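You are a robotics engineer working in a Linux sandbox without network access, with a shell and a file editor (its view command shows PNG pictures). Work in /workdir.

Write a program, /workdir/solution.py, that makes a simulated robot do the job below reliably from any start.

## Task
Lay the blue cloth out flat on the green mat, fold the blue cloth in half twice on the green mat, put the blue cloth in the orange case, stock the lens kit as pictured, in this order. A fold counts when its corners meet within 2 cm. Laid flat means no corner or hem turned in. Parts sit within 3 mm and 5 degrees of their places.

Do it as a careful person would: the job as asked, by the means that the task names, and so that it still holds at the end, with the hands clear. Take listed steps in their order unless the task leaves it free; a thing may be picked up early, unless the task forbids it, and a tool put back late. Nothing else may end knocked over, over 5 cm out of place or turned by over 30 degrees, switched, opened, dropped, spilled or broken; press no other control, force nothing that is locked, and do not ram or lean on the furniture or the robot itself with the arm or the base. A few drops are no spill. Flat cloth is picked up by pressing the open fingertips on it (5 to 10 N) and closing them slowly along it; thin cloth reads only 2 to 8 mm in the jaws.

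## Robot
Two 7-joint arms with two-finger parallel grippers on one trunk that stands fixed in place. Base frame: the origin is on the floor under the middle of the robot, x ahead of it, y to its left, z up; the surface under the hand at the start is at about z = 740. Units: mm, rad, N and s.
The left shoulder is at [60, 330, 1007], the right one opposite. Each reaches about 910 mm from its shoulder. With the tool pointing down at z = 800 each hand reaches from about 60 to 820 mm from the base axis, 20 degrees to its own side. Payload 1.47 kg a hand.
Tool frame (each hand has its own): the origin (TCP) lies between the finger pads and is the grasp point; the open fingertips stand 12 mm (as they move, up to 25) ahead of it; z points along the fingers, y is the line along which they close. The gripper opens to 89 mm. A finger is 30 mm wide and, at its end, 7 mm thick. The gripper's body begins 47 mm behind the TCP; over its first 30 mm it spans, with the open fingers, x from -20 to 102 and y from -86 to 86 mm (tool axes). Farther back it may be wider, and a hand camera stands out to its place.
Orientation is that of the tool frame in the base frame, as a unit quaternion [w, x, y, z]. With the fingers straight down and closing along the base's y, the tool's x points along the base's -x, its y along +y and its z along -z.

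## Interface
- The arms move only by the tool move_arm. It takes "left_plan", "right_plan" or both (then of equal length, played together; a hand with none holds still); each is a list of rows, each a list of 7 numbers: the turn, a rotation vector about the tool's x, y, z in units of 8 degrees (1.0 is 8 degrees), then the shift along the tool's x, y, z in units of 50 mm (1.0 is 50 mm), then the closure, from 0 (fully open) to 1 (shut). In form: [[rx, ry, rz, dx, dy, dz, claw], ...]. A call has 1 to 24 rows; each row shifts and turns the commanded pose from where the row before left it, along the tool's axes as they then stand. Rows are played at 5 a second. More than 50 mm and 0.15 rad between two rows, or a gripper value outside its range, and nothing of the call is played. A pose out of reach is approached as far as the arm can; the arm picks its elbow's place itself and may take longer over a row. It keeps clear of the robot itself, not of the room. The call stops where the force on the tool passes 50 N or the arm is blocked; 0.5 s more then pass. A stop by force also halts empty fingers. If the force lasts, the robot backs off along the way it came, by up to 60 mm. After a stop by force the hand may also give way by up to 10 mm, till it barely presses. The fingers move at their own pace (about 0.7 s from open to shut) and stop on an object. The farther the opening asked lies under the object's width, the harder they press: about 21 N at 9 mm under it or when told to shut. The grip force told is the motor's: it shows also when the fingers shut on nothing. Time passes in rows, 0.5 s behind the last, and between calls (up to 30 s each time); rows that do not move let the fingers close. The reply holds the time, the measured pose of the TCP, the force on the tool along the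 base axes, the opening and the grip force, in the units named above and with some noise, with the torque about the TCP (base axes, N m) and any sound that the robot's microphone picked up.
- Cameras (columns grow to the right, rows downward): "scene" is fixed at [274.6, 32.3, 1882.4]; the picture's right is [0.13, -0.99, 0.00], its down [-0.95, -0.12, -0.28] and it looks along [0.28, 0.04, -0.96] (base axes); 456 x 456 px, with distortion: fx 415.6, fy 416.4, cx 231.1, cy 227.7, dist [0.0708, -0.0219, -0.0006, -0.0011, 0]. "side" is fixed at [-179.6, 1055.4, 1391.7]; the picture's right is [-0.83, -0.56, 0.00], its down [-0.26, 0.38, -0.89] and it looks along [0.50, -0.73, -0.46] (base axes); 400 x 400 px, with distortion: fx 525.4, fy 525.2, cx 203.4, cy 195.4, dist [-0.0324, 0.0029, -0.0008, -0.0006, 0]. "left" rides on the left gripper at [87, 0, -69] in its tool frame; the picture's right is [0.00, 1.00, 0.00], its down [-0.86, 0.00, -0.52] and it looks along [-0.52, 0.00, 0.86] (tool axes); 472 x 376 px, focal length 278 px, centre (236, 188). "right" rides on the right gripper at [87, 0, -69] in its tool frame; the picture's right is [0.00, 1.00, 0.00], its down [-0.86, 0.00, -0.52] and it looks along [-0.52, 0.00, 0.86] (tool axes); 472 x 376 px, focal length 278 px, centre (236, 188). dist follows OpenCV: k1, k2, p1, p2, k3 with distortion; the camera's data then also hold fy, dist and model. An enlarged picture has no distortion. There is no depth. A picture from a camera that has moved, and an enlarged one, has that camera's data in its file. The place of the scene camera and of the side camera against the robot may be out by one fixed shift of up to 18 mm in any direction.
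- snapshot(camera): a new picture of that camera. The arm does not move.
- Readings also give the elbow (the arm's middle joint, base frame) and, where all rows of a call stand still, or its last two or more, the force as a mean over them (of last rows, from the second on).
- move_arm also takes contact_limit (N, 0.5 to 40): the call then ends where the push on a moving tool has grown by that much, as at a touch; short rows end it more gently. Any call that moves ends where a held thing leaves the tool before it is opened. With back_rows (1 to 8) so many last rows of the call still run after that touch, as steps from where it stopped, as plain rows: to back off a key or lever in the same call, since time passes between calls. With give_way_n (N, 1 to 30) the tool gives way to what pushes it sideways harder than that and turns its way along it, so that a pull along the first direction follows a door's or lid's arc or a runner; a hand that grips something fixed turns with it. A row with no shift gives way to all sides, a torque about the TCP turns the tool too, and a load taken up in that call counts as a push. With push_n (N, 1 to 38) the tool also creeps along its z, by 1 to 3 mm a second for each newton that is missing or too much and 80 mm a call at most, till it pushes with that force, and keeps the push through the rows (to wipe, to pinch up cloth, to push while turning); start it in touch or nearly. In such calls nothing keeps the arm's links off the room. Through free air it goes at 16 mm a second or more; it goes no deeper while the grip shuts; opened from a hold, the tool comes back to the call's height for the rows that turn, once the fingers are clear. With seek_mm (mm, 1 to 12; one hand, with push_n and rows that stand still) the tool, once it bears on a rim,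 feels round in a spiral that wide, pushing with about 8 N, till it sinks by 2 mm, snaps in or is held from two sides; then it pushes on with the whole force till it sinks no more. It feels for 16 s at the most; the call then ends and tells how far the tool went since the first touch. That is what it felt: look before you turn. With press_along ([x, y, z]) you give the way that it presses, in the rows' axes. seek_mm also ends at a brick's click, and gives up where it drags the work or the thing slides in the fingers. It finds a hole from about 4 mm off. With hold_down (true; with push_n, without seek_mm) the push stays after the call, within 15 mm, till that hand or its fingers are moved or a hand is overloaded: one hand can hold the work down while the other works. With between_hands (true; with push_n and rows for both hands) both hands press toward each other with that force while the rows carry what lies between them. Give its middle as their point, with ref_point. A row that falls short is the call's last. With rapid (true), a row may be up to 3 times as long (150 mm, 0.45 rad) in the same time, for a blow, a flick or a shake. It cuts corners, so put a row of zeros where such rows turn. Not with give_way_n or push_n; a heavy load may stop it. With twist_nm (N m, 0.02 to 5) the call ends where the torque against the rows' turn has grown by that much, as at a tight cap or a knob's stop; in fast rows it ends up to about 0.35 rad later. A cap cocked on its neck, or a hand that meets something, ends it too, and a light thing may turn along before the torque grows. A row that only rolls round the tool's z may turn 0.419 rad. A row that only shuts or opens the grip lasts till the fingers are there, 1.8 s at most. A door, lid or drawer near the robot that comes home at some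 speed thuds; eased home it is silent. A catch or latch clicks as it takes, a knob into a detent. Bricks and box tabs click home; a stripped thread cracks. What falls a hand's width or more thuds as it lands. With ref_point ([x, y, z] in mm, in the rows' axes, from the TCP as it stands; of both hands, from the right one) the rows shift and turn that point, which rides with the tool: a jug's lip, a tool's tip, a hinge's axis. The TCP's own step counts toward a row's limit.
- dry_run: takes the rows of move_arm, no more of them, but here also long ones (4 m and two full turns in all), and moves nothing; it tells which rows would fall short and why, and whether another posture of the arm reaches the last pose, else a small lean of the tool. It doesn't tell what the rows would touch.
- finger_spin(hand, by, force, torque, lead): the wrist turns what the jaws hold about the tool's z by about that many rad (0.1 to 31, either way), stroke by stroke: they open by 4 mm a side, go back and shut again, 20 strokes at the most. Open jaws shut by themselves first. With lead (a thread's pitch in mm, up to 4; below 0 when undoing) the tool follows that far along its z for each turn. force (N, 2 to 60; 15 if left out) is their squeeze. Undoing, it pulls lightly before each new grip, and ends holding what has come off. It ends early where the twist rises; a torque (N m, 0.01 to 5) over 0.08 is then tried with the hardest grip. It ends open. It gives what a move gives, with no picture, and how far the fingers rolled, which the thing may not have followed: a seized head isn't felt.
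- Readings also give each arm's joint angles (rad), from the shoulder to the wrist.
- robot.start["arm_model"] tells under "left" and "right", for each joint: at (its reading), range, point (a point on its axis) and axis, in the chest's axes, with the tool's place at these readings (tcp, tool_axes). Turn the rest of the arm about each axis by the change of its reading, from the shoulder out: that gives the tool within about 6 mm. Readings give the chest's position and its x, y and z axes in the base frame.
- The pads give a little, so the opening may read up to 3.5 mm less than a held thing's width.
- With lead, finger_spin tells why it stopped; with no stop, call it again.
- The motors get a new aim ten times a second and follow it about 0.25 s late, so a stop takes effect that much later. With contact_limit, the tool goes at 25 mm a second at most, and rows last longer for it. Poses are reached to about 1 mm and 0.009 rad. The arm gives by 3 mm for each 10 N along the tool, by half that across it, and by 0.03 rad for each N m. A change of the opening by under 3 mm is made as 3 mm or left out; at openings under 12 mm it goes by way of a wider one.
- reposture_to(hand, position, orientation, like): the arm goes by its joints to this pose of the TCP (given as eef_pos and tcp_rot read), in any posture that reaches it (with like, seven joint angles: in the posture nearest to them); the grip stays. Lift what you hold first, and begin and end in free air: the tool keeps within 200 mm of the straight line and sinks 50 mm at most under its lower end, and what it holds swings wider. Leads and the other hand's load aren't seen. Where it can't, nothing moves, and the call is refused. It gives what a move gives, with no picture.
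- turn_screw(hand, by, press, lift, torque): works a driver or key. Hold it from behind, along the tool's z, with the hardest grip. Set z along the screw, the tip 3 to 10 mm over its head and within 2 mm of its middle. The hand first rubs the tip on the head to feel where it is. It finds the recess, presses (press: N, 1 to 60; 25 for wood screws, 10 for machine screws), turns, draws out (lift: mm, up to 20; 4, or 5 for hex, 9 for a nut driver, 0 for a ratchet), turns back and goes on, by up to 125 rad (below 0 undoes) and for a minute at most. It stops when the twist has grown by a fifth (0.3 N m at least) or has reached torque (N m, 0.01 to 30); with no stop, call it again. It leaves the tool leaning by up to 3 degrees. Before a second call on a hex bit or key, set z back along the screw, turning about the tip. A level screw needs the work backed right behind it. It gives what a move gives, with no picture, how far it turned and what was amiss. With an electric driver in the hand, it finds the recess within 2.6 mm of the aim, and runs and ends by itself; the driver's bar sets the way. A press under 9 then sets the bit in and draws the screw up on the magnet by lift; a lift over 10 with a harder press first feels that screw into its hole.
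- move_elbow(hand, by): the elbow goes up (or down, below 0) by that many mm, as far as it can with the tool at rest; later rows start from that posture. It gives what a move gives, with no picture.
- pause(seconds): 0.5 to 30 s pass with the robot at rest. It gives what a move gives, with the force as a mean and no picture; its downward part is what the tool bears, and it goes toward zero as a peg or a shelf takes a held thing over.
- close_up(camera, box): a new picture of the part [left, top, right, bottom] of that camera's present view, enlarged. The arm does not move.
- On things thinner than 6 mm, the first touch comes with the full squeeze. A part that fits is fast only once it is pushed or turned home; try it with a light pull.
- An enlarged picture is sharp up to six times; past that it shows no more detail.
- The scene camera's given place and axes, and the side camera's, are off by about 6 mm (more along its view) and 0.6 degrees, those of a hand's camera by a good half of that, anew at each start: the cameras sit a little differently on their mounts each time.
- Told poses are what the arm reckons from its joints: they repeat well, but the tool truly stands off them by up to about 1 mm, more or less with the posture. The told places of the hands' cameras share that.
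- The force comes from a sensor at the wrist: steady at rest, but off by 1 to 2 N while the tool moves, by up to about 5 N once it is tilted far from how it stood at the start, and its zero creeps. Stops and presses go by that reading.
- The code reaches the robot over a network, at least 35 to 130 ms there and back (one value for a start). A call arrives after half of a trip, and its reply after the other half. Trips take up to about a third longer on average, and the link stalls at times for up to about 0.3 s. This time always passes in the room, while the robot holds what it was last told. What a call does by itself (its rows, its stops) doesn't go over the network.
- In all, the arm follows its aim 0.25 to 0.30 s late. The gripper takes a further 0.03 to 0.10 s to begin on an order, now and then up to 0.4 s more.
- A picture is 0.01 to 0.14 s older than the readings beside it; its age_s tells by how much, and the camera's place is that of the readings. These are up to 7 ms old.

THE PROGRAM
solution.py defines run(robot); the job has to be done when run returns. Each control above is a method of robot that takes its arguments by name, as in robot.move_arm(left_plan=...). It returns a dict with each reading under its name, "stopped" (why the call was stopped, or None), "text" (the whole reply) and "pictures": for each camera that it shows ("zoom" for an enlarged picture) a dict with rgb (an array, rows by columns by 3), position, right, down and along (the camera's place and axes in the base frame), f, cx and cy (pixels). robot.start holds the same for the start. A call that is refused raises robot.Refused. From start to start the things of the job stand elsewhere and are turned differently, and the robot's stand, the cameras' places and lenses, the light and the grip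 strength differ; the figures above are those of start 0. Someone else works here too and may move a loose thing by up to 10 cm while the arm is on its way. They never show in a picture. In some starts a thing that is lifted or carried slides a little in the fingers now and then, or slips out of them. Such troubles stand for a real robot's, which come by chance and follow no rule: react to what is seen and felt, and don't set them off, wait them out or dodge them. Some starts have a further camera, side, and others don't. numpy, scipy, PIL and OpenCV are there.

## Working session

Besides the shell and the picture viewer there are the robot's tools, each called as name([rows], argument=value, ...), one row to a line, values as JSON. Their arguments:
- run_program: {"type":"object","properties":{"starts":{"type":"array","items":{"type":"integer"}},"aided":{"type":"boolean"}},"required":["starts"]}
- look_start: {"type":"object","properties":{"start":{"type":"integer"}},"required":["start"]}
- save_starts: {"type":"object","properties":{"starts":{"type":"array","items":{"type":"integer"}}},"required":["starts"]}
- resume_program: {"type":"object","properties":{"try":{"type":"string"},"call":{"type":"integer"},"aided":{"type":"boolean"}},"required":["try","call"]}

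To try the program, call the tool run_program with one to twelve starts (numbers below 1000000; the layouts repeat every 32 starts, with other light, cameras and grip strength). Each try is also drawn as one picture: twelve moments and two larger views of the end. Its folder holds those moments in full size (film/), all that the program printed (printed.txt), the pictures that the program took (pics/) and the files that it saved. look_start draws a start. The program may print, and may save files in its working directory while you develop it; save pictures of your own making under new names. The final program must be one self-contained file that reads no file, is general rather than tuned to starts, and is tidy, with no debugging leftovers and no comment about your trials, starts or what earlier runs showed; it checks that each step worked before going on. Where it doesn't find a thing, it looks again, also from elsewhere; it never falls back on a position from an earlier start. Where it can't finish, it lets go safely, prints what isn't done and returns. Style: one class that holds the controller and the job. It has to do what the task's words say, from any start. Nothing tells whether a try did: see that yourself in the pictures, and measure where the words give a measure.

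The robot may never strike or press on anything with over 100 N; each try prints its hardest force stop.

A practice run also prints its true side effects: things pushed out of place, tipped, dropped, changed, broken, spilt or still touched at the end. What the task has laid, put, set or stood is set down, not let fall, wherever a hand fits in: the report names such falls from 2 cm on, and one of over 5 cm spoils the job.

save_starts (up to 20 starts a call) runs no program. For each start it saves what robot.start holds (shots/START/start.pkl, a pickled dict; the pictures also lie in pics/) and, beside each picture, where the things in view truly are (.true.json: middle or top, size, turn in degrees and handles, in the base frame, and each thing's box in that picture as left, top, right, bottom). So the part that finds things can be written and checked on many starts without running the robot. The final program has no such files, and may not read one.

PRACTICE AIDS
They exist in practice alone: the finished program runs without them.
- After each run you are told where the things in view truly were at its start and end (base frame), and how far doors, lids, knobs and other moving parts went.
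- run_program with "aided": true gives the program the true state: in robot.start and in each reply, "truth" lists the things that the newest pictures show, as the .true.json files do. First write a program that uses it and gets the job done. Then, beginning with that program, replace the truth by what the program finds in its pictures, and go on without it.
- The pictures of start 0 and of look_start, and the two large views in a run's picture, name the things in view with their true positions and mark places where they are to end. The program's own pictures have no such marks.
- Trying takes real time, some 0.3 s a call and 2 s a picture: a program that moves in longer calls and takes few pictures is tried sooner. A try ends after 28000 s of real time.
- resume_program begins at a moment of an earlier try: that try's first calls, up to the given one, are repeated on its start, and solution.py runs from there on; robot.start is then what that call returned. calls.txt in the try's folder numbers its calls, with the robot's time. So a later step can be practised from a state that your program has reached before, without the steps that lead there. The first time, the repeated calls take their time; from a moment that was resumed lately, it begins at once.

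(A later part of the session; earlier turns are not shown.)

```bash
cd /workdir; cat src/a_head.py src/b_cloth.py
```

```text
"""Lay the cloth flat, fold it twice, put it in the case and stock the lens kit.

Lengths are in mm and angles in degrees, in the robot's base frame. A hand's pose is the array
[x, y, z, yaw, tilt, roll]: yaw is the bearing of the tool's x axis (the camera's side), tilt leans
the fingers toward that side, and roll leans them to the left of it.
"""
from contextlib import suppress
from copy import copy
from dataclasses import dataclass
from functools import partial

import cv2
import numpy as np
from scipy.interpolate import CubicHermiteSpline
from scipy.ndimage import gaussian_filter, gaussian_filter1d, map_coordinates, maximum_filter1d
from scipy.optimize import least_squares
from scipy.spatial import KDTree
from scipy.spatial.distance import pdist
from scipy.spatial.transform import Rotation

HANDS = ("left", "right")
SIDE = {"left": 1, "right": -1}
SHOULDER = {"left": np.array([60.0, 330.0, 1007.0]), "right": np.array([60.0, -330.0, 1007.0])}
CAMERA_IN_TOOL = np.array([87.0, 0.0, -69.0])
CAMERA_AXES = Rotation.from_euler("ZX", [90, -31.2], degrees=True).as_matrix()
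FINGER_ROW = 242
FULL_OPENING = 89.0
TABLE = 740.0
CLOTH_SIDE = 300.0
HEM_LENGTH = 293.0
TRAIL = 114.0
NEAR, FAR = -1, 1


class Trouble(Exception):
    """A step did not work out."""


# ---------------------------------------------------------------------------------- geometry

def unit(v):
    return np.asarray(v, float) / np.linalg.norm(v)


def heading(angle):
    return np.array([np.cos(np.radians(angle)), np.sin(np.radians(angle))])


def bearing(v):
    return float(np.degrees(np.arctan2(v[1], v[0])))


def nearest(angle, target, period=360.0):
    """The angle that is equivalent to `angle` and nearest to `target`."""
    return target + (angle - target + period / 2) % period - period / 2


def perp(v):
    return np.array([-v[1], v[0]])


def dist(a, b):
    return float(np.linalg.norm(np.asarray(a)[:2] - np.asarray(b)[:2]))


def gaps(points, others):
    """The distance from each point to the nearest of the others."""
    return KDTree(others).query(points)[0]


def grid(middle, spans, steps):
    axes = [m + np.arange(-span, span + step / 2, step) for m, span, step in zip(middle, spans, steps)]
    return np.stack(np.meshgrid(*axes), -1).reshape(-1, len(axes))


def border(polygon, count):
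    """That many points along each side of a polygon."""
    return np.concatenate([np.linspace(a, b, count, endpoint=False) for a, b in zip(polygon, np.roll(polygon, -1, 0))])


@dataclass
class Frame:
    """A place on the table with a direction."""
    centre: np.ndarray
    angle: float

    @property
    def ahead(self):
        return heading(self.angle)

    @property
    def left(self):
        return heading(self.angle + 90)

    def at(self, ahead, left):
        return self.centre + np.multiply.outer(ahead, self.ahead) + np.multiply.outer(left, self.left)

    def local(self, points):
        return (np.asarray(points, float)[..., :2] - self.centre) @ np.column_stack([self.ahead, self.left])

    def corners(self, ahead, left):
        return np.array([self.at(i * ahead, j * left) for i, j in ((-1, -1), (1, -1), (1, 1), (-1, 1))])

    def outside(self, points, ahead, left):
        """How far points lie outside a rectangle round this place; below zero they lie inside."""
        beyond = np.abs(self.local(points)) - [ahead, left]
        return np.linalg.norm(np.maximum(beyond, 0), axis=-1) + np.minimum(beyond.max(-1), 0)


def trailing(start, goal):
    """The places through which a hitch takes what trails behind it from one place to another without a skid."""
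    tails = [place.at(-TRAIL, 0) for place in (start, goal)]
    track = CubicHermiteSpline([0, 1], tails, [0.8 * dist(*tails) * place.ahead for place in (start, goal)])
    places = [start]
    for share in np.linspace(0, 1, 400):
        angle = nearest(bearing(track(share, 1)), places[-1].angle)
        place = Frame(track(share) + TRAIL * heading(angle), angle)
        if dist(place.centre, places[-1].centre) > 11 or share == 1:
            places.append(place)
    return places


def azimuth(hand, point):
    return bearing(np.asarray(point)[:2] - SHOULDER[hand][:2])


def tool_axes(yaw, tilt, roll=0.0):
    return Rotation.from_euler("ZXY", [yaw, roll, -tilt], degrees=True).as_matrix() * [1, -1, -1]


def tool_angles(axes):
    yaw, roll, pitch = Rotation.from_matrix(axes * [1, -1, -1]).as_euler("ZXY", degrees=True)
    return yaw, -pitch, roll


def tip_in_tool(tilt):
    """Where the shut fingertips pinch: a leaning finger stands on its heel."""
    return np.array([-12.0 * np.clip(tilt / 8.0, -1, 1), 0.0, 25.0])


def tip_pose(point, height, yaw, tilt=0.0, roll=0.0):
    """The pose that puts the shut fingertips `height` above a point of the table."""
    tip = np.array([point[0], point[1], TABLE + height])
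    return np.array([*(tip - tool_axes(yaw, tilt, roll) @ tip_in_tool(tilt)), yaw, tilt, roll])


def grip_pose(point, height, yaw, tilt):
    """The pose that puts the middle of the pads `height` above a point of the table."""
    return np.array([*([point[0], point[1], TABLE + height] - 13.0 * tool_axes(yaw, tilt)[:, 2]), yaw, tilt, 0.0])


def rolled_pose(point, height, facing, lean, turn):
    """The pose for shut fingertips that lean toward `facing` and are rolled about themselves by `turn`."""
    axes = tool_axes(facing, lean) @ Rotation.from_euler("z", -turn, degrees=True).as_matrix()
    return np.array([*([point[0], point[1], TABLE + height] - 25.0 * axes[:, 2]), *tool_angles(axes)])


def lifted(pose, height):
    return pose + [0, 0, height, 0, 0, 0]


def tip_of(pose):
    return pose[:3] + tool_axes(*pose[3:]) @ tip_in_tool(pose[4])


def camera_pose(point, height, yaw, tilt):
    """The pose that puts the hand's camera `height` above a point of the table."""
    eye = np.array([point[0], point[1], TABLE + height])
    return np.array([*(eye - tool_axes(yaw, tilt) @ CAMERA_IN_TOOL), yaw, tilt, 0.0])


def reach_margin(hand, pose):
    """How much farther the arm could stretch at this pose."""
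    z = tool_axes(*pose[3:])[:, 2]
    flange = pose[:3] - 247.0 * z - SHOULDER[hand]
    along = flange @ z
    return 649.0 - np.hypot(np.linalg.norm(flange - along * z) - 76.0, along)


def within_reach(hand, pose):
    """A pose with the same fingertips, leant away from the shoulder if the reach asks for it."""
    tip, outward = tip_of(pose), heading(azimuth(hand, pose) - pose[3])
    for _ in range(14):
        if reach_margin(hand, pose) > 10:
            break
        pose = tip_pose(tip, tip[2] - TABLE, pose[3], *(pose[4:] + 2 * outward))
    return pose


# ---------------------------------------------------------------------------------- pictures

class View:
    """A picture with its camera.

    `mount` is the camera's true shift and turn from its told place, in its own axes, and `green`
    is the colour in which it sees the mat.
    """

    def __init__(self, picture, mount=np.zeros(6), green=np.full(3, 128.0)):
        self.rgb, self.green = picture["rgb"], green
        axes = Rotation.from_matrix(np.column_stack([picture["right"], picture["down"], picture["along"]]))
        self.eye = picture["position"] + axes.apply(mount[:3])
        self.axes = (axes * Rotation.from_rotvec(mount[3:], degrees=True)).as_matrix()
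        self.focal = float(picture["f"])
        self.centre = np.array([picture["cx"], picture["cy"]], float) - 0.5

    def project(self, points):
        local = (np.asarray(points, float) - self.eye) @ self.axes
        return local[..., :2] / np.maximum(local[..., 2:], 1.0) * self.focal + self.centre

    def on_level(self, pixels, z):
        """Where the rays through these pixels meet the level z."""
        flat = (np.asarray(pixels, float) - self.centre) / self.focal
        rays = np.concatenate([flat, np.ones_like(flat[..., :1])], -1) @ self.axes.T
        return self.eye[:2] + rays[..., :2] * (z - self.eye[2]) / np.minimum(rays[..., 2:], -1e-3)

    def shows(self, pixels):
        return ((pixels >= 1) & (pixels <= np.array(self.rgb.shape[1::-1]) - 2)).all(-1)

    def without_fingers(self):
        """The same view with the open fingers painted over in the mat's colour."""
        view = copy(self)
        view.rgb = self.rgb.copy()
        view.rgb[FINGER_ROW - 12:, :145] = view.rgb[FINGER_ROW - 12:, -145:] = self.green
        return view

    def plan(self, middle, half, z=TABLE + 1, step=1.0):
        """The picture redrawn as a map of the level z."""
        origin = np.round(np.asarray(middle)[:2] - half)
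        xs, ys = (o + np.arange(0, 2 * h, step) for o, h in zip(origin, np.broadcast_to(half, 2)))
        x, y = np.meshgrid(xs, ys)
        pixels = self.project(np.stack([x, y, np.full_like(x, z)], -1)).astype(np.float32)
        rgb = cv2.remap(self.rgb, pixels[..., 0], pixels[..., 1], cv2.INTER_LINEAR)
        return Plan(rgb, self.shows(pixels), origin, step, self.green)

    def likeliest(self, outlines):
        """The index of the outline whose strokes have most contrast across them."""
        middles, normals = crossings(self.project(outlines))
        light = np.log(cv2.GaussianBlur(self.rgb.astype(np.float32), (0, 0), 0.8) + 8)
        contrast = np.abs(sample(light, middles + 3 * normals) - sample(light, middles - 3 * normals)).mean(-1)
        return np.argmax(np.minimum(contrast, 0.7).mean(1))

    def fit(self, outline, guess, spread, reaches):
        """Adjust the parameters of an outline till its strokes lie on edges of the picture.

        Returns the parameters and the share of the strokes in view that found an edge.
        """
        image, found = cv2.GaussianBlur(self.rgb.astype(np.float32), (0, 0), 0.8), np.array(guess, float)
        for reach in reaches:
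            middles, normals = crossings(self.project(outline(found)))
            offsets = np.arange(-reach, reach + 0.1, 0.125)
            probes = middles[:, None] + offsets[:, None] * normals[:, None]
            change = np.linalg.norm(sample(image, probes + normals[:, None]) - sample(image, probes - normals[:, None]), axis=2)
            best = np.argmax(gaussian_filter1d(change, 3, axis=1) * (1 - 0.3 * (offsets / reach) ** 2), 1)
            edges, seen = middles + offsets[best, None] * normals, self.shows(middles)
            weights = seen * np.clip(change.max(1) / 12 - 0.3, 0, 1)

            def misses(parameters):
                return ((self.project(outline(parameters)).mean(1) - edges) * normals).sum(1)

            found = least_squares(lambda parameters: np.r_[weights * misses(parameters) / (reach / 5), (parameters - guess) / spread],
                                  found, loss="cauchy", x_scale=spread).x
        return found, ((np.abs(misses(found)) < reach / 2) & (weights > 0.2)).sum() / max(seen.sum(), 1)


def sample(image, pixels):
    """The picture's values at pixels of any shape."""
    layers = np.moveaxis(np.atleast_3d(image), -1, 0)
    return np.stack([map_coordinates(layer, [pixels[..., 1], pixels[..., 0]], order=1, mode="nearest") for layer in layers], -1)


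def mean_over(layer, zone):
    """The mean of a layer over a zone round each pixel."""
    return cv2.filter2D(layer.astype(np.float32), -1, (zone / zone.sum()).astype(np.float32))


def strokes(points):
    return np.stack([points[:-1], points[1:]], 1)


def crossings(ends):
    """The middles of strokes in a picture, and the directions across them."""
    normals = (ends[..., 1, :] - ends[..., 0, :]) @ [[0, 1], [-1, 0]]
    return ends.mean(-2), normals / np.linalg.norm(normals, axis=-1, keepdims=True)


def circle(centre, z, radius, count=48):
    rim = np.asarray(centre)[:2] + radius * heading(np.linspace(0, 360, count + 1)).T
    return np.column_stack([rim, np.full(count + 1, z)])


@dataclass
class Plan:
    """A map of a level: columns run along x and rows along y."""
    rgb: np.ndarray
    seen: np.ndarray
    origin: np.ndarray
    step: float
    green: np.ndarray

    def match(self, *colours):
        """How well each pixel has one of these colours, from 0 to 1."""
        r, g, b = np.moveaxis(np.log((cv2.GaussianBlur(self.rgb.astype(np.float32), (0, 0), 0.7) + 4) / (self.green + 4)), -1, 0)
        tones = np.stack([r - g, b - g, (r + g + b) / 3], -1)
        miss = np.min([np.linalg.norm((tones - tone) / leeway, axis=-1) for tone, leeway in colours], 0)
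        return (np.clip(3.2 - 2 * miss, 0, 1) * self.seen).astype(np.float32)

    def mean_round(self, layer, outer, inner=-1.0):
        """The mean of a layer over a disc or a ring round each pixel."""
        span = np.arange(-int(outer / self.step), int(outer / self.step) + 1) * self.step
        radius = np.hypot(*np.meshgrid(span, span))
        return mean_over(layer, (radius <= outer) & (radius > inner))

    def patches(self, mask, least):
        """The connected patches of a mask that cover at least that area, largest first."""
        count, labels, stats, _ = cv2.connectedComponentsWithStats(mask.astype(np.uint8))
        return [labels == label for label in 1 + np.argsort(-stats[1:, 4]) if stats[label, 4] * self.step ** 2 >= least]

    def points(self, mask):
        return self.world(np.argwhere(mask)[:, ::-1])

    def peak(self, score, possible=None):
        """The point with the highest score, among those that `possible` allows, and that score."""
        points = self.points(np.ones_like(self.seen))
        score = score.ravel() * (possible(points) if possible else 1)
        return points[np.argmax(score)], float(score.max())

    def inside(self, polygon):
        corners = np.round(self.pixels(polygon)).astype(np.int32)
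        return cv2.fillPoly(np.zeros(self.seen.shape, np.uint8), [corners], 1) > 0

    def world(self, pixels):
        return self.origin + self.step * np.asarray(pixels, float)

    def pixels(self, points):
        return (np.asarray(points, float)[..., :2] - self.origin) / self.step

    def sample(self, layer, points):
        at = np.round(self.pixels(points)).astype(int)
        return layer[np.clip(at[..., 1], 0, layer.shape[0] - 1), np.clip(at[..., 0], 0, layer.shape[1] - 1)]


# ---------------------------------------------------------------------------------- the cloth

@dataclass
class Corner:
    """A sharp turn of the cloth's outline, with the two straight runs that leave it."""
    point: np.ndarray
    edges: np.ndarray
    lengths: np.ndarray
    angle: float
    blunt: float
    clean: float

    @property
    def inward(self):
        return unit(self.edges.sum(0))

    @property
    def doubt(self):
        """Near zero for a true corner that lies flat and free."""
        return (max(abs(self.angle - 92) - 4, 0) / 12 + max(self.blunt - 2.5, 0) / 2
                + max(55 - self.lengths.min(), 0) / 25 + max(65 - self.clean, 0) / 25)


class Cloth:
    """The blue cloth as it shows on a map of the table."""

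    def __init__(self, plan):
        self.plan = plan
        r, g, b = np.moveaxis(cv2.GaussianBlur(plan.rgb.astype(np.float32), (0, 0), 0.8 / plan.step) + 2, -1, 0)
        blueness = (b - g) / (b + g)
        blue = (blueness > 0.07) & ((b - r) / (b + r) > 0.15) & plan.seen
        count, labels, stats, _ = cv2.connectedComponentsWithStats(blue.astype(np.uint8))
        if count < 2 or stats[1:, 4].max() * plan.step ** 2 < 1500:
            raise Trouble("the cloth is not in view")
        body = (labels == 1 + np.argmax(stats[1:, 4])).astype(np.uint8)
        contour = max(cv2.findContours(body, cv2.RETR_EXTERNAL, cv2.CHAIN_APPROX_NONE)[0], key=len)
        self.mask = cv2.drawContours(np.zeros_like(body), [contour], -1, 1, -1)
        self.area = float(self.mask.sum()) * plan.step ** 2
        self.centre = plan.world(np.argwhere(self.mask).mean(0)[::-1])
        self.cut_off = bool((cv2.dilate(self.mask, np.ones((5, 5), np.uint8), borderValue=0).astype(bool)
                             & ~np.pad(plan.seen[1:-1, 1:-1], 1)).any())
        self.outline = self._resample(plan.world(contour[:, 0]))
        self.creases = self._creases(np.log(b), np.log(r))
        self.corners = sorted(self._corners(), key=lambda corner: corner.doubt)

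    @staticmethod
    def _resample(points):
        """The outline anticlockwise, one point to the millimetre."""
        points = gaussian_filter1d(points, 1.0, axis=0, mode="wrap")
        if cv2.contourArea(points.astype(np.float32), True) < 0:
            points = points[::-1]
        closed = np.vstack([points, points[:1]])
        run = np.r_[0, np.cumsum(np.linalg.norm(np.diff(closed, axis=0), axis=1))]
        return np.column_stack([np.interp(np.arange(run[-1]), run, closed[:, i]) for i in (0, 1)])

    def _creases(self, *channels):
        """Where shading or a hem shows that the cloth is not one smooth layer."""
        step = self.plan.step
        inner = (cv2.distanceTransform(self.mask, cv2.DIST_L2, 3) * step > 3.5).astype(np.float32)

        def blur(layer, sigma):
            weight = cv2.GaussianBlur(inner, (0, 0), sigma / step)
            return cv2.GaussianBlur(layer * inner, (0, 0), sigma / step) / np.maximum(weight, 1e-3)

        blue, red = channels
        shade = np.abs(blur(blue, 1.8) - blur(blue, 9.0)) / 0.055
        sheen = np.abs(blur(red - blue, 1.8) - blur(red - blue, 9.0)) / 0.09
        return (np.maximum(shade, sheen) > 1) & (inner > 0)

    def _straight_run(self, index, way):
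        """The line along which the outline leaves a point, and how far it keeps to it."""
        points = self.outline[(index + way * np.arange(330)) % len(self.outline)]
        length = 22
        while True:
            part = points[4:length]
            middle = part.mean(0)
            along = np.linalg.svd(part - middle, full_matrices=False)[2][0]
            along *= np.sign(along @ (part[-1] - part[0]))
            ahead = points[length:length + 6]
            if len(ahead) < 6 or np.abs((ahead - middle) @ perp(along)).max() > 2.0 + length / 100:
                return middle, along, length
            length += 4

    def _corners(self):
        line, span = self.outline, 12
        back, ahead = np.roll(line, span, 0) - line, np.roll(line, -span, 0) - line
        turn = np.degrees(np.arctan2(ahead[:, 0] * back[:, 1] - ahead[:, 1] * back[:, 0], (back * ahead).sum(1))) % 360
        sharpest = np.min([np.roll(turn, k) for k in range(-span, span + 1)], 0)
        creases = self.plan.world(np.argwhere(self.creases)[:, ::-1])
        for index in np.flatnonzero((turn == sharpest) & (turn < 135)):
            (p, a, length_a), (q, b, length_b) = self._straight_run(index, 1), self._straight_run(index, -1)
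            angle = np.degrees(np.arccos(np.clip(a @ b, -1, 1)))
            if not 30 < angle < 150:
                continue
            point = p + a * np.linalg.solve(np.column_stack([a, -b]), q - p)[0]
            radii = np.sort(np.linalg.norm(creases - point, axis=1))
            enough = int(25 / self.plan.step ** 2)
            clean = radii[enough] if len(radii) > enough else CLOTH_SIDE
            blunt = np.linalg.norm(line - point, axis=1).min()
            if blunt > 8:
                point = line[index]
            yield Corner(point, np.array([a, b]), np.array([length_a, length_b], float), angle, blunt, clean)

    def along_outline(self, point, length=0):
        """The outline's point at that distance round from `point`, and the inward normal there."""
        line = self.outline
        index = np.argmin(np.linalg.norm(line - point, axis=1)) + int(length)
        return line[index % len(line)], perp(unit(line[(index + 12) % len(line)] - line[(index - 12) % len(line)]))

    def grips_behind(self, tip):
        """Points close to a tip and yet well inside the outline, best first."""
        points = self.plan.points(self.mask)[::7]
        depths = self.plan.sample(cv2.distanceTransform(self.mask, cv2.DIST_L2, 5), points) * self.plan.step
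        away = np.linalg.norm(points - tip, axis=1)
        return points[np.argsort(away + 9 * np.maximum(away - 34, 0) - 4 * np.minimum(depths, 25))[:200]]

    def box(self):
        """The corners, anticlockwise, of the smallest rectangle round the cloth."""
        corners = cv2.boxPoints(cv2.minAreaRect(self.outline.astype(np.float32))).astype(float)
        return corners if cv2.contourArea(corners.astype(np.float32), True) > 0 else corners[::-1]

    def frame(self, angle):
        """The middle of the cloth's box, facing along the side that is nearest to that angle."""
        box = self.box()
        return Frame(box.mean(0), nearest(bearing(box[1] - box[0]), angle, 90))

    def farthest(self, direction):
        return self.outline[np.argmax(self.outline @ direction)]

    def edge(self, frame, axis, sign, across):
        """Where the outline crosses an axis of a frame on one side, that far off the axis."""
        local = frame.local(self.outline)
        reach = sign * local[np.abs(local[:, 1 - axis] - across) < 14, axis]
        if len(reach) < 10:
            raise Trouble("the cloth does not lie where it did")
        return sign * float(np.median(reach[reach > reach.max() - 10]))

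    def side_corners(self, square, side):
        """For each hand, the corner at its end of the near or the far side."""
        return {hand: self.farthest(side * square.ahead + left * square.left) for hand, left in SIDE.items()}

    def flat_corners(self, angle):
        """Where the four corners of the spread cloth lie, and where they belong in the flat square that fits it best."""
        half, rough = HEM_LENGTH / 2, self.frame(angle)
        x, y, angle = least_squares(lambda place: Frame(place[:2], place[2]).outside(self.outline[::6], half, half),
                                    [*rough.centre, rough.angle], loss="cauchy", f_scale=2).x
        square = Frame(np.array([x, y]), angle).corners(half, half)
        return np.array([self.farthest(corner - [x, y]) for corner in square]), square

    def breadth(self, tip, outward):
        """How broad the cloth is just behind a tip: about 20 at a sharp corner, and more at one that is turned in."""
        behind, across = Frame(tip, bearing(outward)).local(self.outline).T
        return float(np.ptp(across[behind > -8]))

    def is_spread(self):
        return self.area > 0.73 * CLOTH_SIDE ** 2

    def free_hem(self, angle, side):
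        """For each hand its end of a whole straight hem along the near or far side; None if none shows there.

        A cloth that is folded into a triangle shows hems too, but they are doubled and slant by half a right angle.
        """
        hems, most_slant = [], np.interp(self.area / CLOTH_SIDE ** 2, [0.38, 0.42, 0.49, 0.51], [0, 27, 27, 43])
        for turn in (0, -18, 18, -35, 35):
            ends = self.side_corners(Frame(self.centre, angle + turn), side)
            length, slant = dist(*ends.values()), abs(nearest(bearing(ends["left"] - ends["right"]) - 90 - angle, 0))
            if 185 < length < 315 and slant < most_slant and gaps(np.linspace(*ends.values()), self.outline).max() < 28:
                hems.append((length - slant, ends))
        return max(hems, key=lambda hem: hem[0])[1] if hems else None

    def dent(self, square):
        """The point of its square's border that the outline stays farthest from, and how far that is."""
        rim = border(square, 30)
        lacks = gaps(rim, self.outline)
        return rim[np.argmax(lacks)], lacks.max()

    def is_flat(self, leeway):
        """Whether the cloth fills its whole square, with no corner or hem turned in."""
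        tips, square = self.flat_corners(0)
        return not self.cut_off and np.linalg.norm(tips - square, axis=1).max() < 6 + leeway and self.dent(square)[1] < 5.5 + leeway

    def fills(self, least, most, gap):
        """Whether the short and the long side of the cloth's box lie within these limits, and the cloth fills that box."""
        box = self.box()
        sides = np.sort([dist(box[0], box[1]), dist(box[1], box[2])])
        return not self.cut_off and (least < sides).all() and (sides < most).all() and gaps(border(box, 30), self.outline).max() < gap

    def is_halved(self):
        return self.fills((138, 285), (158, 310), 24)

    def is_quartered(self, leeway):
        """Whether the cloth is folded twice. Layers that are out of line make it larger."""
        return self.fills(135, 154.5 + leeway, 40)


def layer_tips(view, corner):
    """The corners that show where the folded cloth is open, seen closely and aslant: the top layer's, then the outline's.

    The edge of a layer shows as a thin line. Such lines fence in the smooth face of the top layer.
    """
    plan = view.plan(corner.centre, 55, TABLE + CASE_FLOOR, 0.2)
    r, g, b = np.moveaxis(cv2.GaussianBlur(plan.rgb.astype(np.float32), (0, 0), 1.5) + 2, -1, 0)
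    blue = next(iter(plan.patches(((b - g) / (b + g) > 0.05) & ((b - r) / (b + r) > 0.1) & plan.seen, 600)), None)
    if blue is None:
        raise Trouble("the cloth does not lie where it did")
    light = np.log(plan.rgb[..., 1:].sum(-1) + 8.0)
    x, y, xx, yy, xy = (gaussian_filter(light, 1.3, order) for order in ((0, 1), (1, 0), (0, 2), (2, 0), (1, 1)))
    lines = gaussian_filter(np.hypot(np.abs(xx + yy) / 2 + np.hypot((xx - yy) / 2, xy), 0.4 * np.hypot(x, y)), 1.5)
    smooth = cv2.distanceTransform((blue & (lines < 2.1 * np.median(lines[blue]))).astype(np.uint8), cv2.DIST_L2, 5) * plan.step > 1.5
    face = max(map(plan.points, plan.patches(smooth, 20) or [blue]), key=lambda points: (corner.local(points)[:, 0] < 0).sum())
    outline = plan.world(max(cv2.findContours(blue.astype(np.uint8), cv2.RETR_EXTERNAL, cv2.CHAIN_APPROX_NONE)[0], key=len)[:, 0])
    reach = gaussian_filter1d(outline @ corner.ahead, 2, mode="wrap")
    tips = (reach == maximum_filter1d(reach, 25, mode="wrap")) & (reach > reach.max() - 18)
    return np.vstack([face[np.argmax(face @ corner.ahead)] + 3 * corner.ahead, outline[tips]])
```

```bash
cd /workdir; cat src/c_kit.py src/e_job.py
```

```text
# ---------------------------------------------------------------------------------- the kit

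# Colours against that of the mat: the logarithms of red/green, blue/green and brightness, and their leeway.
GREEN = (0.0, 0.0, -0.1), (0.10, 0.10, 0.6)
BLUE = (-0.19, 0.62, -0.2), (0.2, 0.22, 0.8)
ORANGE = (0.97, -0.38, -0.2), (0.2, 0.28, 0.5)
GREY = (0.29, 0.26, -0.2), (0.1, 0.08, 0.35)
WHITE = (0.32, 0.20, 0.62), (0.08, 0.06, 0.33)
CREAM = (0.33, 0.09, 0.58), (0.08, 0.06, 0.33)
GLASS = (0.15, 0.24, 0.48), (0.08, 0.07, 0.33)
TEAL = (-0.48, 0.23, -0.07), (0.22, 0.10, 0.33)
DARK_TEAL = (-0.5, 0.13, -0.7), (0.28, 0.13, 0.6)
BROWN = (0.48, -0.2, -0.9), (0.25, 0.22, 0.5)
YELLOW = (0.43, -0.8, -0.4), (0.14, 0.38, 0.6)
RED = (1.0, -0.03, -0.9), (0.3, 0.17, 0.5)
LIT_BROWN = (0.72, -0.12, -0.45), (0.17, 0.17, 0.45)
LIT_YELLOW = (0.47, -0.8, 0.0), (0.1, 0.25, 0.5)
LIT_TEAL = (-0.48, 0.21, -0.2), (0.22, 0.1, 0.5)
LIT_RED = (1.33, 0.14, -0.35), (0.22, 0.12, 0.5)
METAL = (0.32, 0.19, 0.3), (0.1, 0.1, 0.7)
BLACK = (0.24, 0.17, -1.1), (0.14, 0.13, 0.6)

CASE_HALF = (140.0, 100.0)
CASE_FLOOR = 4.0
ON_CLOTH = 10.0
FOAM_TOP = 24.5
FOAM_EDGE = 60.0
COMPARTMENT = -38.5
HOLE_ROW = 98.2
CARRY = 100.0


@dataclass(frozen=True)
class Part:
    """A round part and its hole in the foam. `body` is its colour when it stands, and `flank` when it lies."""
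    name: str
    height: float
    radius: float
    top_radius: float
    grip_height: float
    top: tuple
    body: tuple
    flank: tuple
    hole: float
    hole_radius: float


PARTS = (Part("lens fluid bottle", 75.7, 16.0, 9.1, 42.0, WHITE, BROWN, LIT_BROWN, 72.6, 17.0),
         Part("swab tube", 81.5, 13.5, 13.5, 72.0, WHITE, YELLOW, LIT_YELLOW, 33.6, 14.0),
         Part("tissue pot", 45.7, 19.5, 19.5, 41.0, TEAL, DARK_TEAL, LIT_TEAL, -8.2, 20.0),
         Part("pen torch", 63.6, 9.5, 9.3, 55.0, CREAM, RED, LIT_RED, -46.2, 9.9),
         Part("pocket microscope", 48.3, 12.5, 10.1, 42.0, GLASS, BLACK, BLACK, -77.1, 11.4))


def find_mount(picture):
    """How a hand's camera truly sits, from the outline of the open fingers; None if that does not show."""
    edges = [((15.3, 51.9, 8), (15.3, 51.9, -4)), ((15.3, 47.2, 10.3), (15.3, 50.9, 10.3)),
             ((11, 44.35, 10.45), (-11, 44.35, 10.45)), ((-14.15, 44.35, 6), (-14.15, 44.35, -18))]
    fingers = np.concatenate([strokes(np.linspace(*edge, 14) * [1, side, 1]) for edge in edges for side in (1, -1)])
    fingers, view = (fingers - CAMERA_IN_TOOL) @ CAMERA_AXES, View(picture)

    def outline(mount):
        return view.eye + (fingers - mount[:3]) @ Rotation.from_rotvec(mount[3:], degrees=True).as_matrix() @ view.axes.T

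    shifts = grid([0, 0, 0], [13.5, 13.5, 12], [1.5, 1.5, 3])
    shift = shifts[view.likeliest(view.eye + (fingers[::3] - shifts[:, None, None]) @ view.axes.T)]
    mount, share = view.fit(outline, np.r_[shift, 0, 0, 0], np.repeat([5, 0.2], 3), (6, 4, 2.5, 2))
    return mount if share > 0.7 else None


def find_green(picture):
    """The colour in which a picture shows the mat; None if it shows too little of it."""
    pixels = picture["rgb"].reshape(-1, 3).astype(float)
    r, g, b = pixels.T
    mat = (g > 1.12 * r) & (g > 1.05 * b) & (g > 40)
    return np.median(pixels[mat], 0) if mat.mean() > 0.08 else None


def find_part(view, part, middle, half, base=0.0, possible=None):
    """Where a part stands in this view, on a level `base` above the table, and how sure that is."""
    step = 1.0 if np.max(half) < 200 else 1.5
    top = view.plan(middle, half, TABLE + base + part.height, step)
    foot = view.plan(middle, half, TABLE + base + 22, step)
    like_top = top.match(part.top)
    filled = top.mean_round(like_top, 0.8 * part.top_radius)
    body = np.clip(foot.mean_round(foot.match(part.body), part.radius + 2) / 0.2, 0, 1)
    score = filled * (1 + 0.5 * body) - top.mean_round(like_top, part.top_radius + 4, part.top_radius + 1)
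    return top.peak(cv2.GaussianBlur(score, (0, 0), 1.0), possible)


def find_fallen(view, part, middle, half, base=0.0, possible=None):
    """Where a part lies on its side in this view, along which line, and how sure that is."""
    step = 1.5 if np.max(half) < 200 else 3.0
    plan = view.without_fingers().plan(middle, np.add(half, 50), TABLE + base + part.radius, step)
    body, ground = plan.match(part.flank), plan.match(*{0.0: [GREEN], ON_CLOTH: [BLUE, ORANGE], FOAM_TOP: [GREY]}[base])
    solid = np.maximum(plan.seen - np.maximum(ground, plan.match(GREEN, BLUE, ORANGE)), body)
    around = np.maximum(ground, 0.7 * (plan.seen - body)) - 0.5 * body * (1 - ground)
    offsets = np.stack(np.meshgrid(*[np.arange(-54, 55, step)] * 2), -1)
    angles, scores = np.arange(0, 180, 4 * step), []
    for angle in angles:
        beyond = Frame(np.zeros(2), angle).outside(offsets, part.height / 2, part.radius)
        along, across = np.moveaxis(Frame(np.zeros(2), angle).local(offsets), -1, 0)
        ring = (beyond > 3) & (beyond < 10)
        sides = [along > part.height / 2, -along > part.height / 2, across > part.radius, -across > part.radius]
        free = [mean_over(around, ring & side) for side in sides]
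        scores.append((mean_over(solid, beyond < -1) + np.mean(free, 0) + np.min(free, 0) + 1) / 4
                      * np.minimum(mean_over(body, beyond < -1) / 0.3, 1))
    point, score = plan.peak(np.max(scores, 0), possible)
    like_hole = part.flank in (BLACK, LIT_BROWN) and base == FOAM_TOP
    return Frame(point, angles[plan.sample(np.argmax(scores, 0), point)]), score * (0.85 if like_hole else 1)


def top_lies_ahead(view, part, place):
    """Whether a lying part, seen from above, has its top at the far end. A top is flared or has a light cap."""
    plan = view.plan(place.centre, 70, TABLE + part.radius, 0.5)
    sign = 1 - plan.match(GREEN) if part.flank == BLACK else plan.match(METAL) - plan.match(part.flank)
    ends = [Frame(place.at(way * (part.height / 2 - 4), 0), place.angle).corners(14, part.radius + 3) for way in (FAR, NEAR)]
    far, near = (sign[plan.inside(end)].sum() for end in ends)
    return far > near


def seam_strength(view, part, place, way):
    """How clearly a dark line runs round a lying part near that end: the underside of its lid."""
    along, around = np.meshgrid(way * np.arange(part.height / 2 - 17, part.height / 2 - 4, 0.15), np.radians(np.arange(-45, 46, 3)))
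    flank = np.dstack([place.at(along, part.radius * np.sin(around)), TABLE + part.radius * (1 + np.cos(around))])
    red, green, _ = np.moveaxis(np.log(sample(view.rgb.astype(np.float32), view.project(flank)) + 4), -1, 0)
    lines = cv2.morphologyEx(green, cv2.MORPH_BLACKHAT, np.ones((1, 11)))
    unlabelled = cv2.dilate(red - green, np.ones((3, 15))) < np.log(view.green[0] / view.green[1])
    return np.percentile((lines * unlabelled).max(1), 65)


def fit_part(view, part, point, base=0.0):
    """The exact place of a part from the rim of its top; None if no such rim shows there."""
    scale = view.focal / np.linalg.norm(view.eye - [*point, TABLE + base + part.height])
    point, share = view.fit(lambda centre: strokes(circle(centre, TABLE + base + part.height, part.top_radius)),
                            point, np.full(2, 3.0), np.maximum(np.array([1.8, 1.2, 0.8]) * scale, 1.5))
    return point if share > 0.45 else None


def find_case(view, middle, half):
    """The case's frame, with the foam at its front end, and how sure that is."""
    plan = view.plan(middle, np.add(half, 200), TABLE + FOAM_TOP, 1.5)
    orange, grey = plan.match(ORANGE), plan.match(GREY)
    holes = [np.concatenate([circle((HOLE_ROW, part.hole), 0, part.hole_radius + more, 5)[1:, :2] for part in PARTS]) for more in (-3, 3)]
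    signs = [(orange, border(Frame(np.array([COMPARTMENT, 0]), 0).corners(93, 90), 7)),
             (-orange - grey / 2, border(Frame(np.zeros(2), 0).corners(*np.add(CASE_HALF, 5)), 7)),
             (grey - orange, grid([HOLE_ROW, 0], [33, 88], [66, 22])), (-grey / 2, holes[0]), (grey / 2, holes[1])]
    places, angles, step = grid(middle, np.broadcast_to(half, 2), (9, 9)), np.arange(-180, 180, 6), 9.0
    share = plan.sample(cv2.blur(orange, (130, 130)), places)
    places = places[share >= 0.25 * share.max()]
    for _ in range(3):
        scores = np.zeros((len(angles), len(places)))
        for layer, spots in signs:
            layers = cv2.GaussianBlur(np.dstack([layer, plan.seen.astype(np.float32)]), (0, 0), 0.7 + step / 4)
            for score, angle in zip(scores, angles):
                total, seen = plan.sample(layers, places[:, None] + Frame(np.zeros(2), angle).at(*spots.T)).mean(1).T
                score += total / np.maximum(seen, 0.4)
        angle, place = np.unravel_index(np.argmax(scores), scores.shape)
        case, step = Frame(places[place], float(angles[angle])), step / 3
        places, angles = grid(case.centre, (5 * step, 5 * step), (step, step)), case.angle + np.arange(-5, 6) * step / 1.5
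    return case, float(scores.max())


def fit_hole(view, part, point):
    """The exact place of a part's empty hole, from its rim and the edge of its floor; None if it does not show."""
    rim, floor = (strokes(circle((0, 0), TABLE + level, part.hole_radius)) for level in (FOAM_TOP, CASE_FLOOR))
    through = view.on_level(view.project(floor.mean(1) + [*point, 0]), TABLE + FOAM_TOP)
    edges = np.concatenate([rim, floor[np.linalg.norm(through - point, axis=1) < part.hole_radius - 2]])
    places = grid([*point, 0], [10, 10, 0], [0.8, 0.8, 1])
    guess = places[view.likeliest(edges + places[:, None, None]), :2]
    point, share = view.fit(lambda centre: edges + [*centre, 0], guess, np.full(2, 2.0), (5, 4))
    return point if share > 0.6 else None


# ---------------------------------------------------------------------------------- the job

class Job:
    """Controls the two arms and does the job with them."""

    PARKED = {"left": np.array([400.0, 480.0, 1060.0, 20.0, 0.0, 0.0]), "right": np.array([380.0, -330.0, 1060.0, 20.0, 0.0, 0.0])}
    EASY_POSTURE = [0.0, -0.3, 0.0, 2.0, 0.0, 1.4, 0.0]
    PINCH_SPAN = 50.0
    BUNCHED = 3.4
    BOTH_HEMS = (1.95, 3.3)
    ALL_LAYERS = 2.15
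    HEM = 9.0
    TOE_LEAN = 33.0
    TOE_SPAN = 80.0
    SLANT = -16.0
    OVERHANG = 24.0
    BITE = 45.0
    TOW_HEIGHT = 80.0
    CRAB = 12.0
    CLOSE = 240.0
    LEAN_APART = {"left": -8.0, "right": 22.0}

    def __init__(self, robot):
        self.robot = robot
        self.state = robot.start
        self.opening = {hand: FULL_OPENING for hand in HANDS}
        self.cameras, self.parts, self.fallen = {}, {}, {}
        self.empty_places, self.mishaps = [], dict.fromkeys(PARTS, 0)
        self.front = self.right_edge = self.left_edge = self.obstacles = None
        self.case = self.work = self.brink = self.cloth_place = self.spine_side = None
        self.free_side = NEAR
        self.last_dent = self.corner_grip = None
        self.chance = np.random.default_rng(0)

    # ------------------------------------------------------------------------------ moving

    def act(self, control, **arguments):
        try:
            reply = getattr(self.robot, control)(**arguments)
        except self.robot.Refused as refusal:
            raise Trouble(f"{control} was refused ({refusal})") from None
        if "left_eef_pos" in reply:
            self.state = reply
        return reply

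    def tell(self, text):
        print(text)

    def note(self, *things):
        pass

    def axes(self, hand):
        return Rotation.from_quat(np.roll(self.state[hand + "_tcp_rot"], -1)).as_matrix()

    def pose(self, hand):
        position, (yaw, tilt, roll) = self.state[hand + "_eef_pos"], tool_angles(self.axes(hand))
        return np.array([*position, nearest(yaw, azimuth(hand, position)), tilt, roll])

    def width(self, hand):
        return self.state[hand + "_width"]

    def row(self, hand, turn=(0, 0, 0), shift=(0, 0, 0)):
        closure = np.clip(1 - self.opening[hand] / FULL_OPENING, 0, 1)
        return [*map(float, np.divide(turn, np.radians(8))), *map(float, np.divide(shift, 50)), float(closure)]

    def play(self, rows, **options):
        """Play the hands' rows together; tell why they were stopped, if they were."""
        for first in range(0, len(next(iter(rows.values()))), 24):
            plans = {hand + "_plan": rows[hand][first:first + 24] for hand in rows}
            stopped = self.act("move_arm", **plans, **options)["stopped"]
            if stopped:
                return stopped
        return None

    def travel(self, ways, step, **options):
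        """Take the hands along straight lines through their lists of poses."""
        here = {hand: self.pose(hand) for hand in ways}
        last = {hand: (here[hand][:3], self.axes(hand)) for hand in ways}
        rows = {hand: [] for hand in ways}
        for goals in zip(*ways.values()):
            legs = {hand: goal - here[hand] for hand, goal in zip(ways, goals)}
            count = int(max(max(np.linalg.norm(leg[:3]) / step, np.linalg.norm(leg[3:]) / 7.5) for leg in legs.values())) + 1
            for hand, leg in legs.items():
                for pose in here[hand] + np.outer(np.arange(1, count + 1) / count, leg):
                    (position, axes), new_axes = last[hand], tool_axes(*pose[3:])
                    turn = Rotation.from_matrix(axes.T @ new_axes).as_rotvec()
                    rows[hand].append(self.row(hand, turn, axes.T @ (pose[:3] - position)))
                    last[hand] = pose[:3], new_axes
                here[hand] = here[hand] + leg
        return self.play(rows, **options)

    def move(self, step=45.0, within=15.0, **ways):
        """Move through free air, and make sure that the hands arrive."""
        ways = {hand: np.atleast_2d(way) for hand, way in ways.items()}
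        stopped = self.travel(ways, step)
        if stopped:
            raise Trouble(stopped)
        for hand, way in ways.items():
            if np.linalg.norm(self.pose(hand)[:3] - way[-1, :3]) > within:
                raise Trouble(f"the {hand} hand did not get to {way[-1, :3].round()}")

    def feel(self, hand, pose, force, step=10.0):
        """Move toward a pose until something pushes back; tell whether something did."""
        return self.travel({hand: [pose]}, step, contact_limit=force) is not None

    def raised(self, hand, height):
        """The hand's pose with its fingertips at least that high above the table."""
        return self.above(hand, self.pose(hand), height)

    @staticmethod
    def above(hand, pose, height):
        """A pose raised to at least that height, and leant outward if the reach asks for it."""
        return within_reach(hand, lifted(pose, max(TABLE + height - tip_of(pose)[2], 0)))

    def way_to(self, hand, pose, height=130.0):
        """Up, across and down to a pose."""
        return [self.raised(hand, height), self.above(hand, pose, height), pose]

    def set_jaws(self, **openings):
        self.opening.update(openings)
        self.play({hand: [self.row(hand)] for hand in openings})

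    def step_aside(self, hand):
        """Take a hand up and a little to its own side, as far as it gets."""
        self.travel({hand: [self.pose(hand) + [0, 40 * SIDE[hand], 40, 0, 0, 0]]}, 20)

    def wound_up(self, hand):
        """Whether the arm has worked its way into a posture in which a shoulder joint nears its end."""
        return np.abs(self.state[hand + "_joint angles"])[[0, 2]].max() > 1.8

    def park(self, *hands):
        for hand in hands:
            try:
                if dist(self.pose(hand), self.PARKED[hand]) > 20:
                    self.move(**{hand: self.way_to(hand, self.PARKED[hand])})
            except Trouble:
                self.take_easy_posture(hand)
            if self.wound_up(hand):
                self.take_easy_posture(hand)

    def take_easy_posture(self, hand):
        """Park an arm in a posture that leaves every joint room to move."""
        pose = self.PARKED[hand]
        orientation = np.roll(Rotation.from_matrix(tool_axes(*pose[3:])).as_quat(), 1)
        self.act("reposture_to", hand=hand, position=pose[:3].tolist(), orientation=orientation.tolist(),
                 like=self.EASY_POSTURE)

    @staticmethod
    def lean_for(hand, yaw, *points, height=0.0):
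        """The least tilt with which the hand reaches all these points, and the reach left over."""
        margins = {tilt: min(reach_margin(hand, tip_pose(point, height, yaw, tilt)) for point in points)
                   for tilt in (0, 10, 15, 20, 25, 30, 35, 40, -10, -15, -20)}
        tilt = next((tilt for tilt in margins if margins[tilt] >= 25), max(margins, key=margins.get))
        return tilt, margins[tilt]

    def reaching(self, hand, point, height, yaw):
        """The pose for the fingertips above a point, leaning as much as the reach asks for."""
        return tip_pose(point, height, yaw, self.lean_for(hand, yaw, point, height=height)[0])
```

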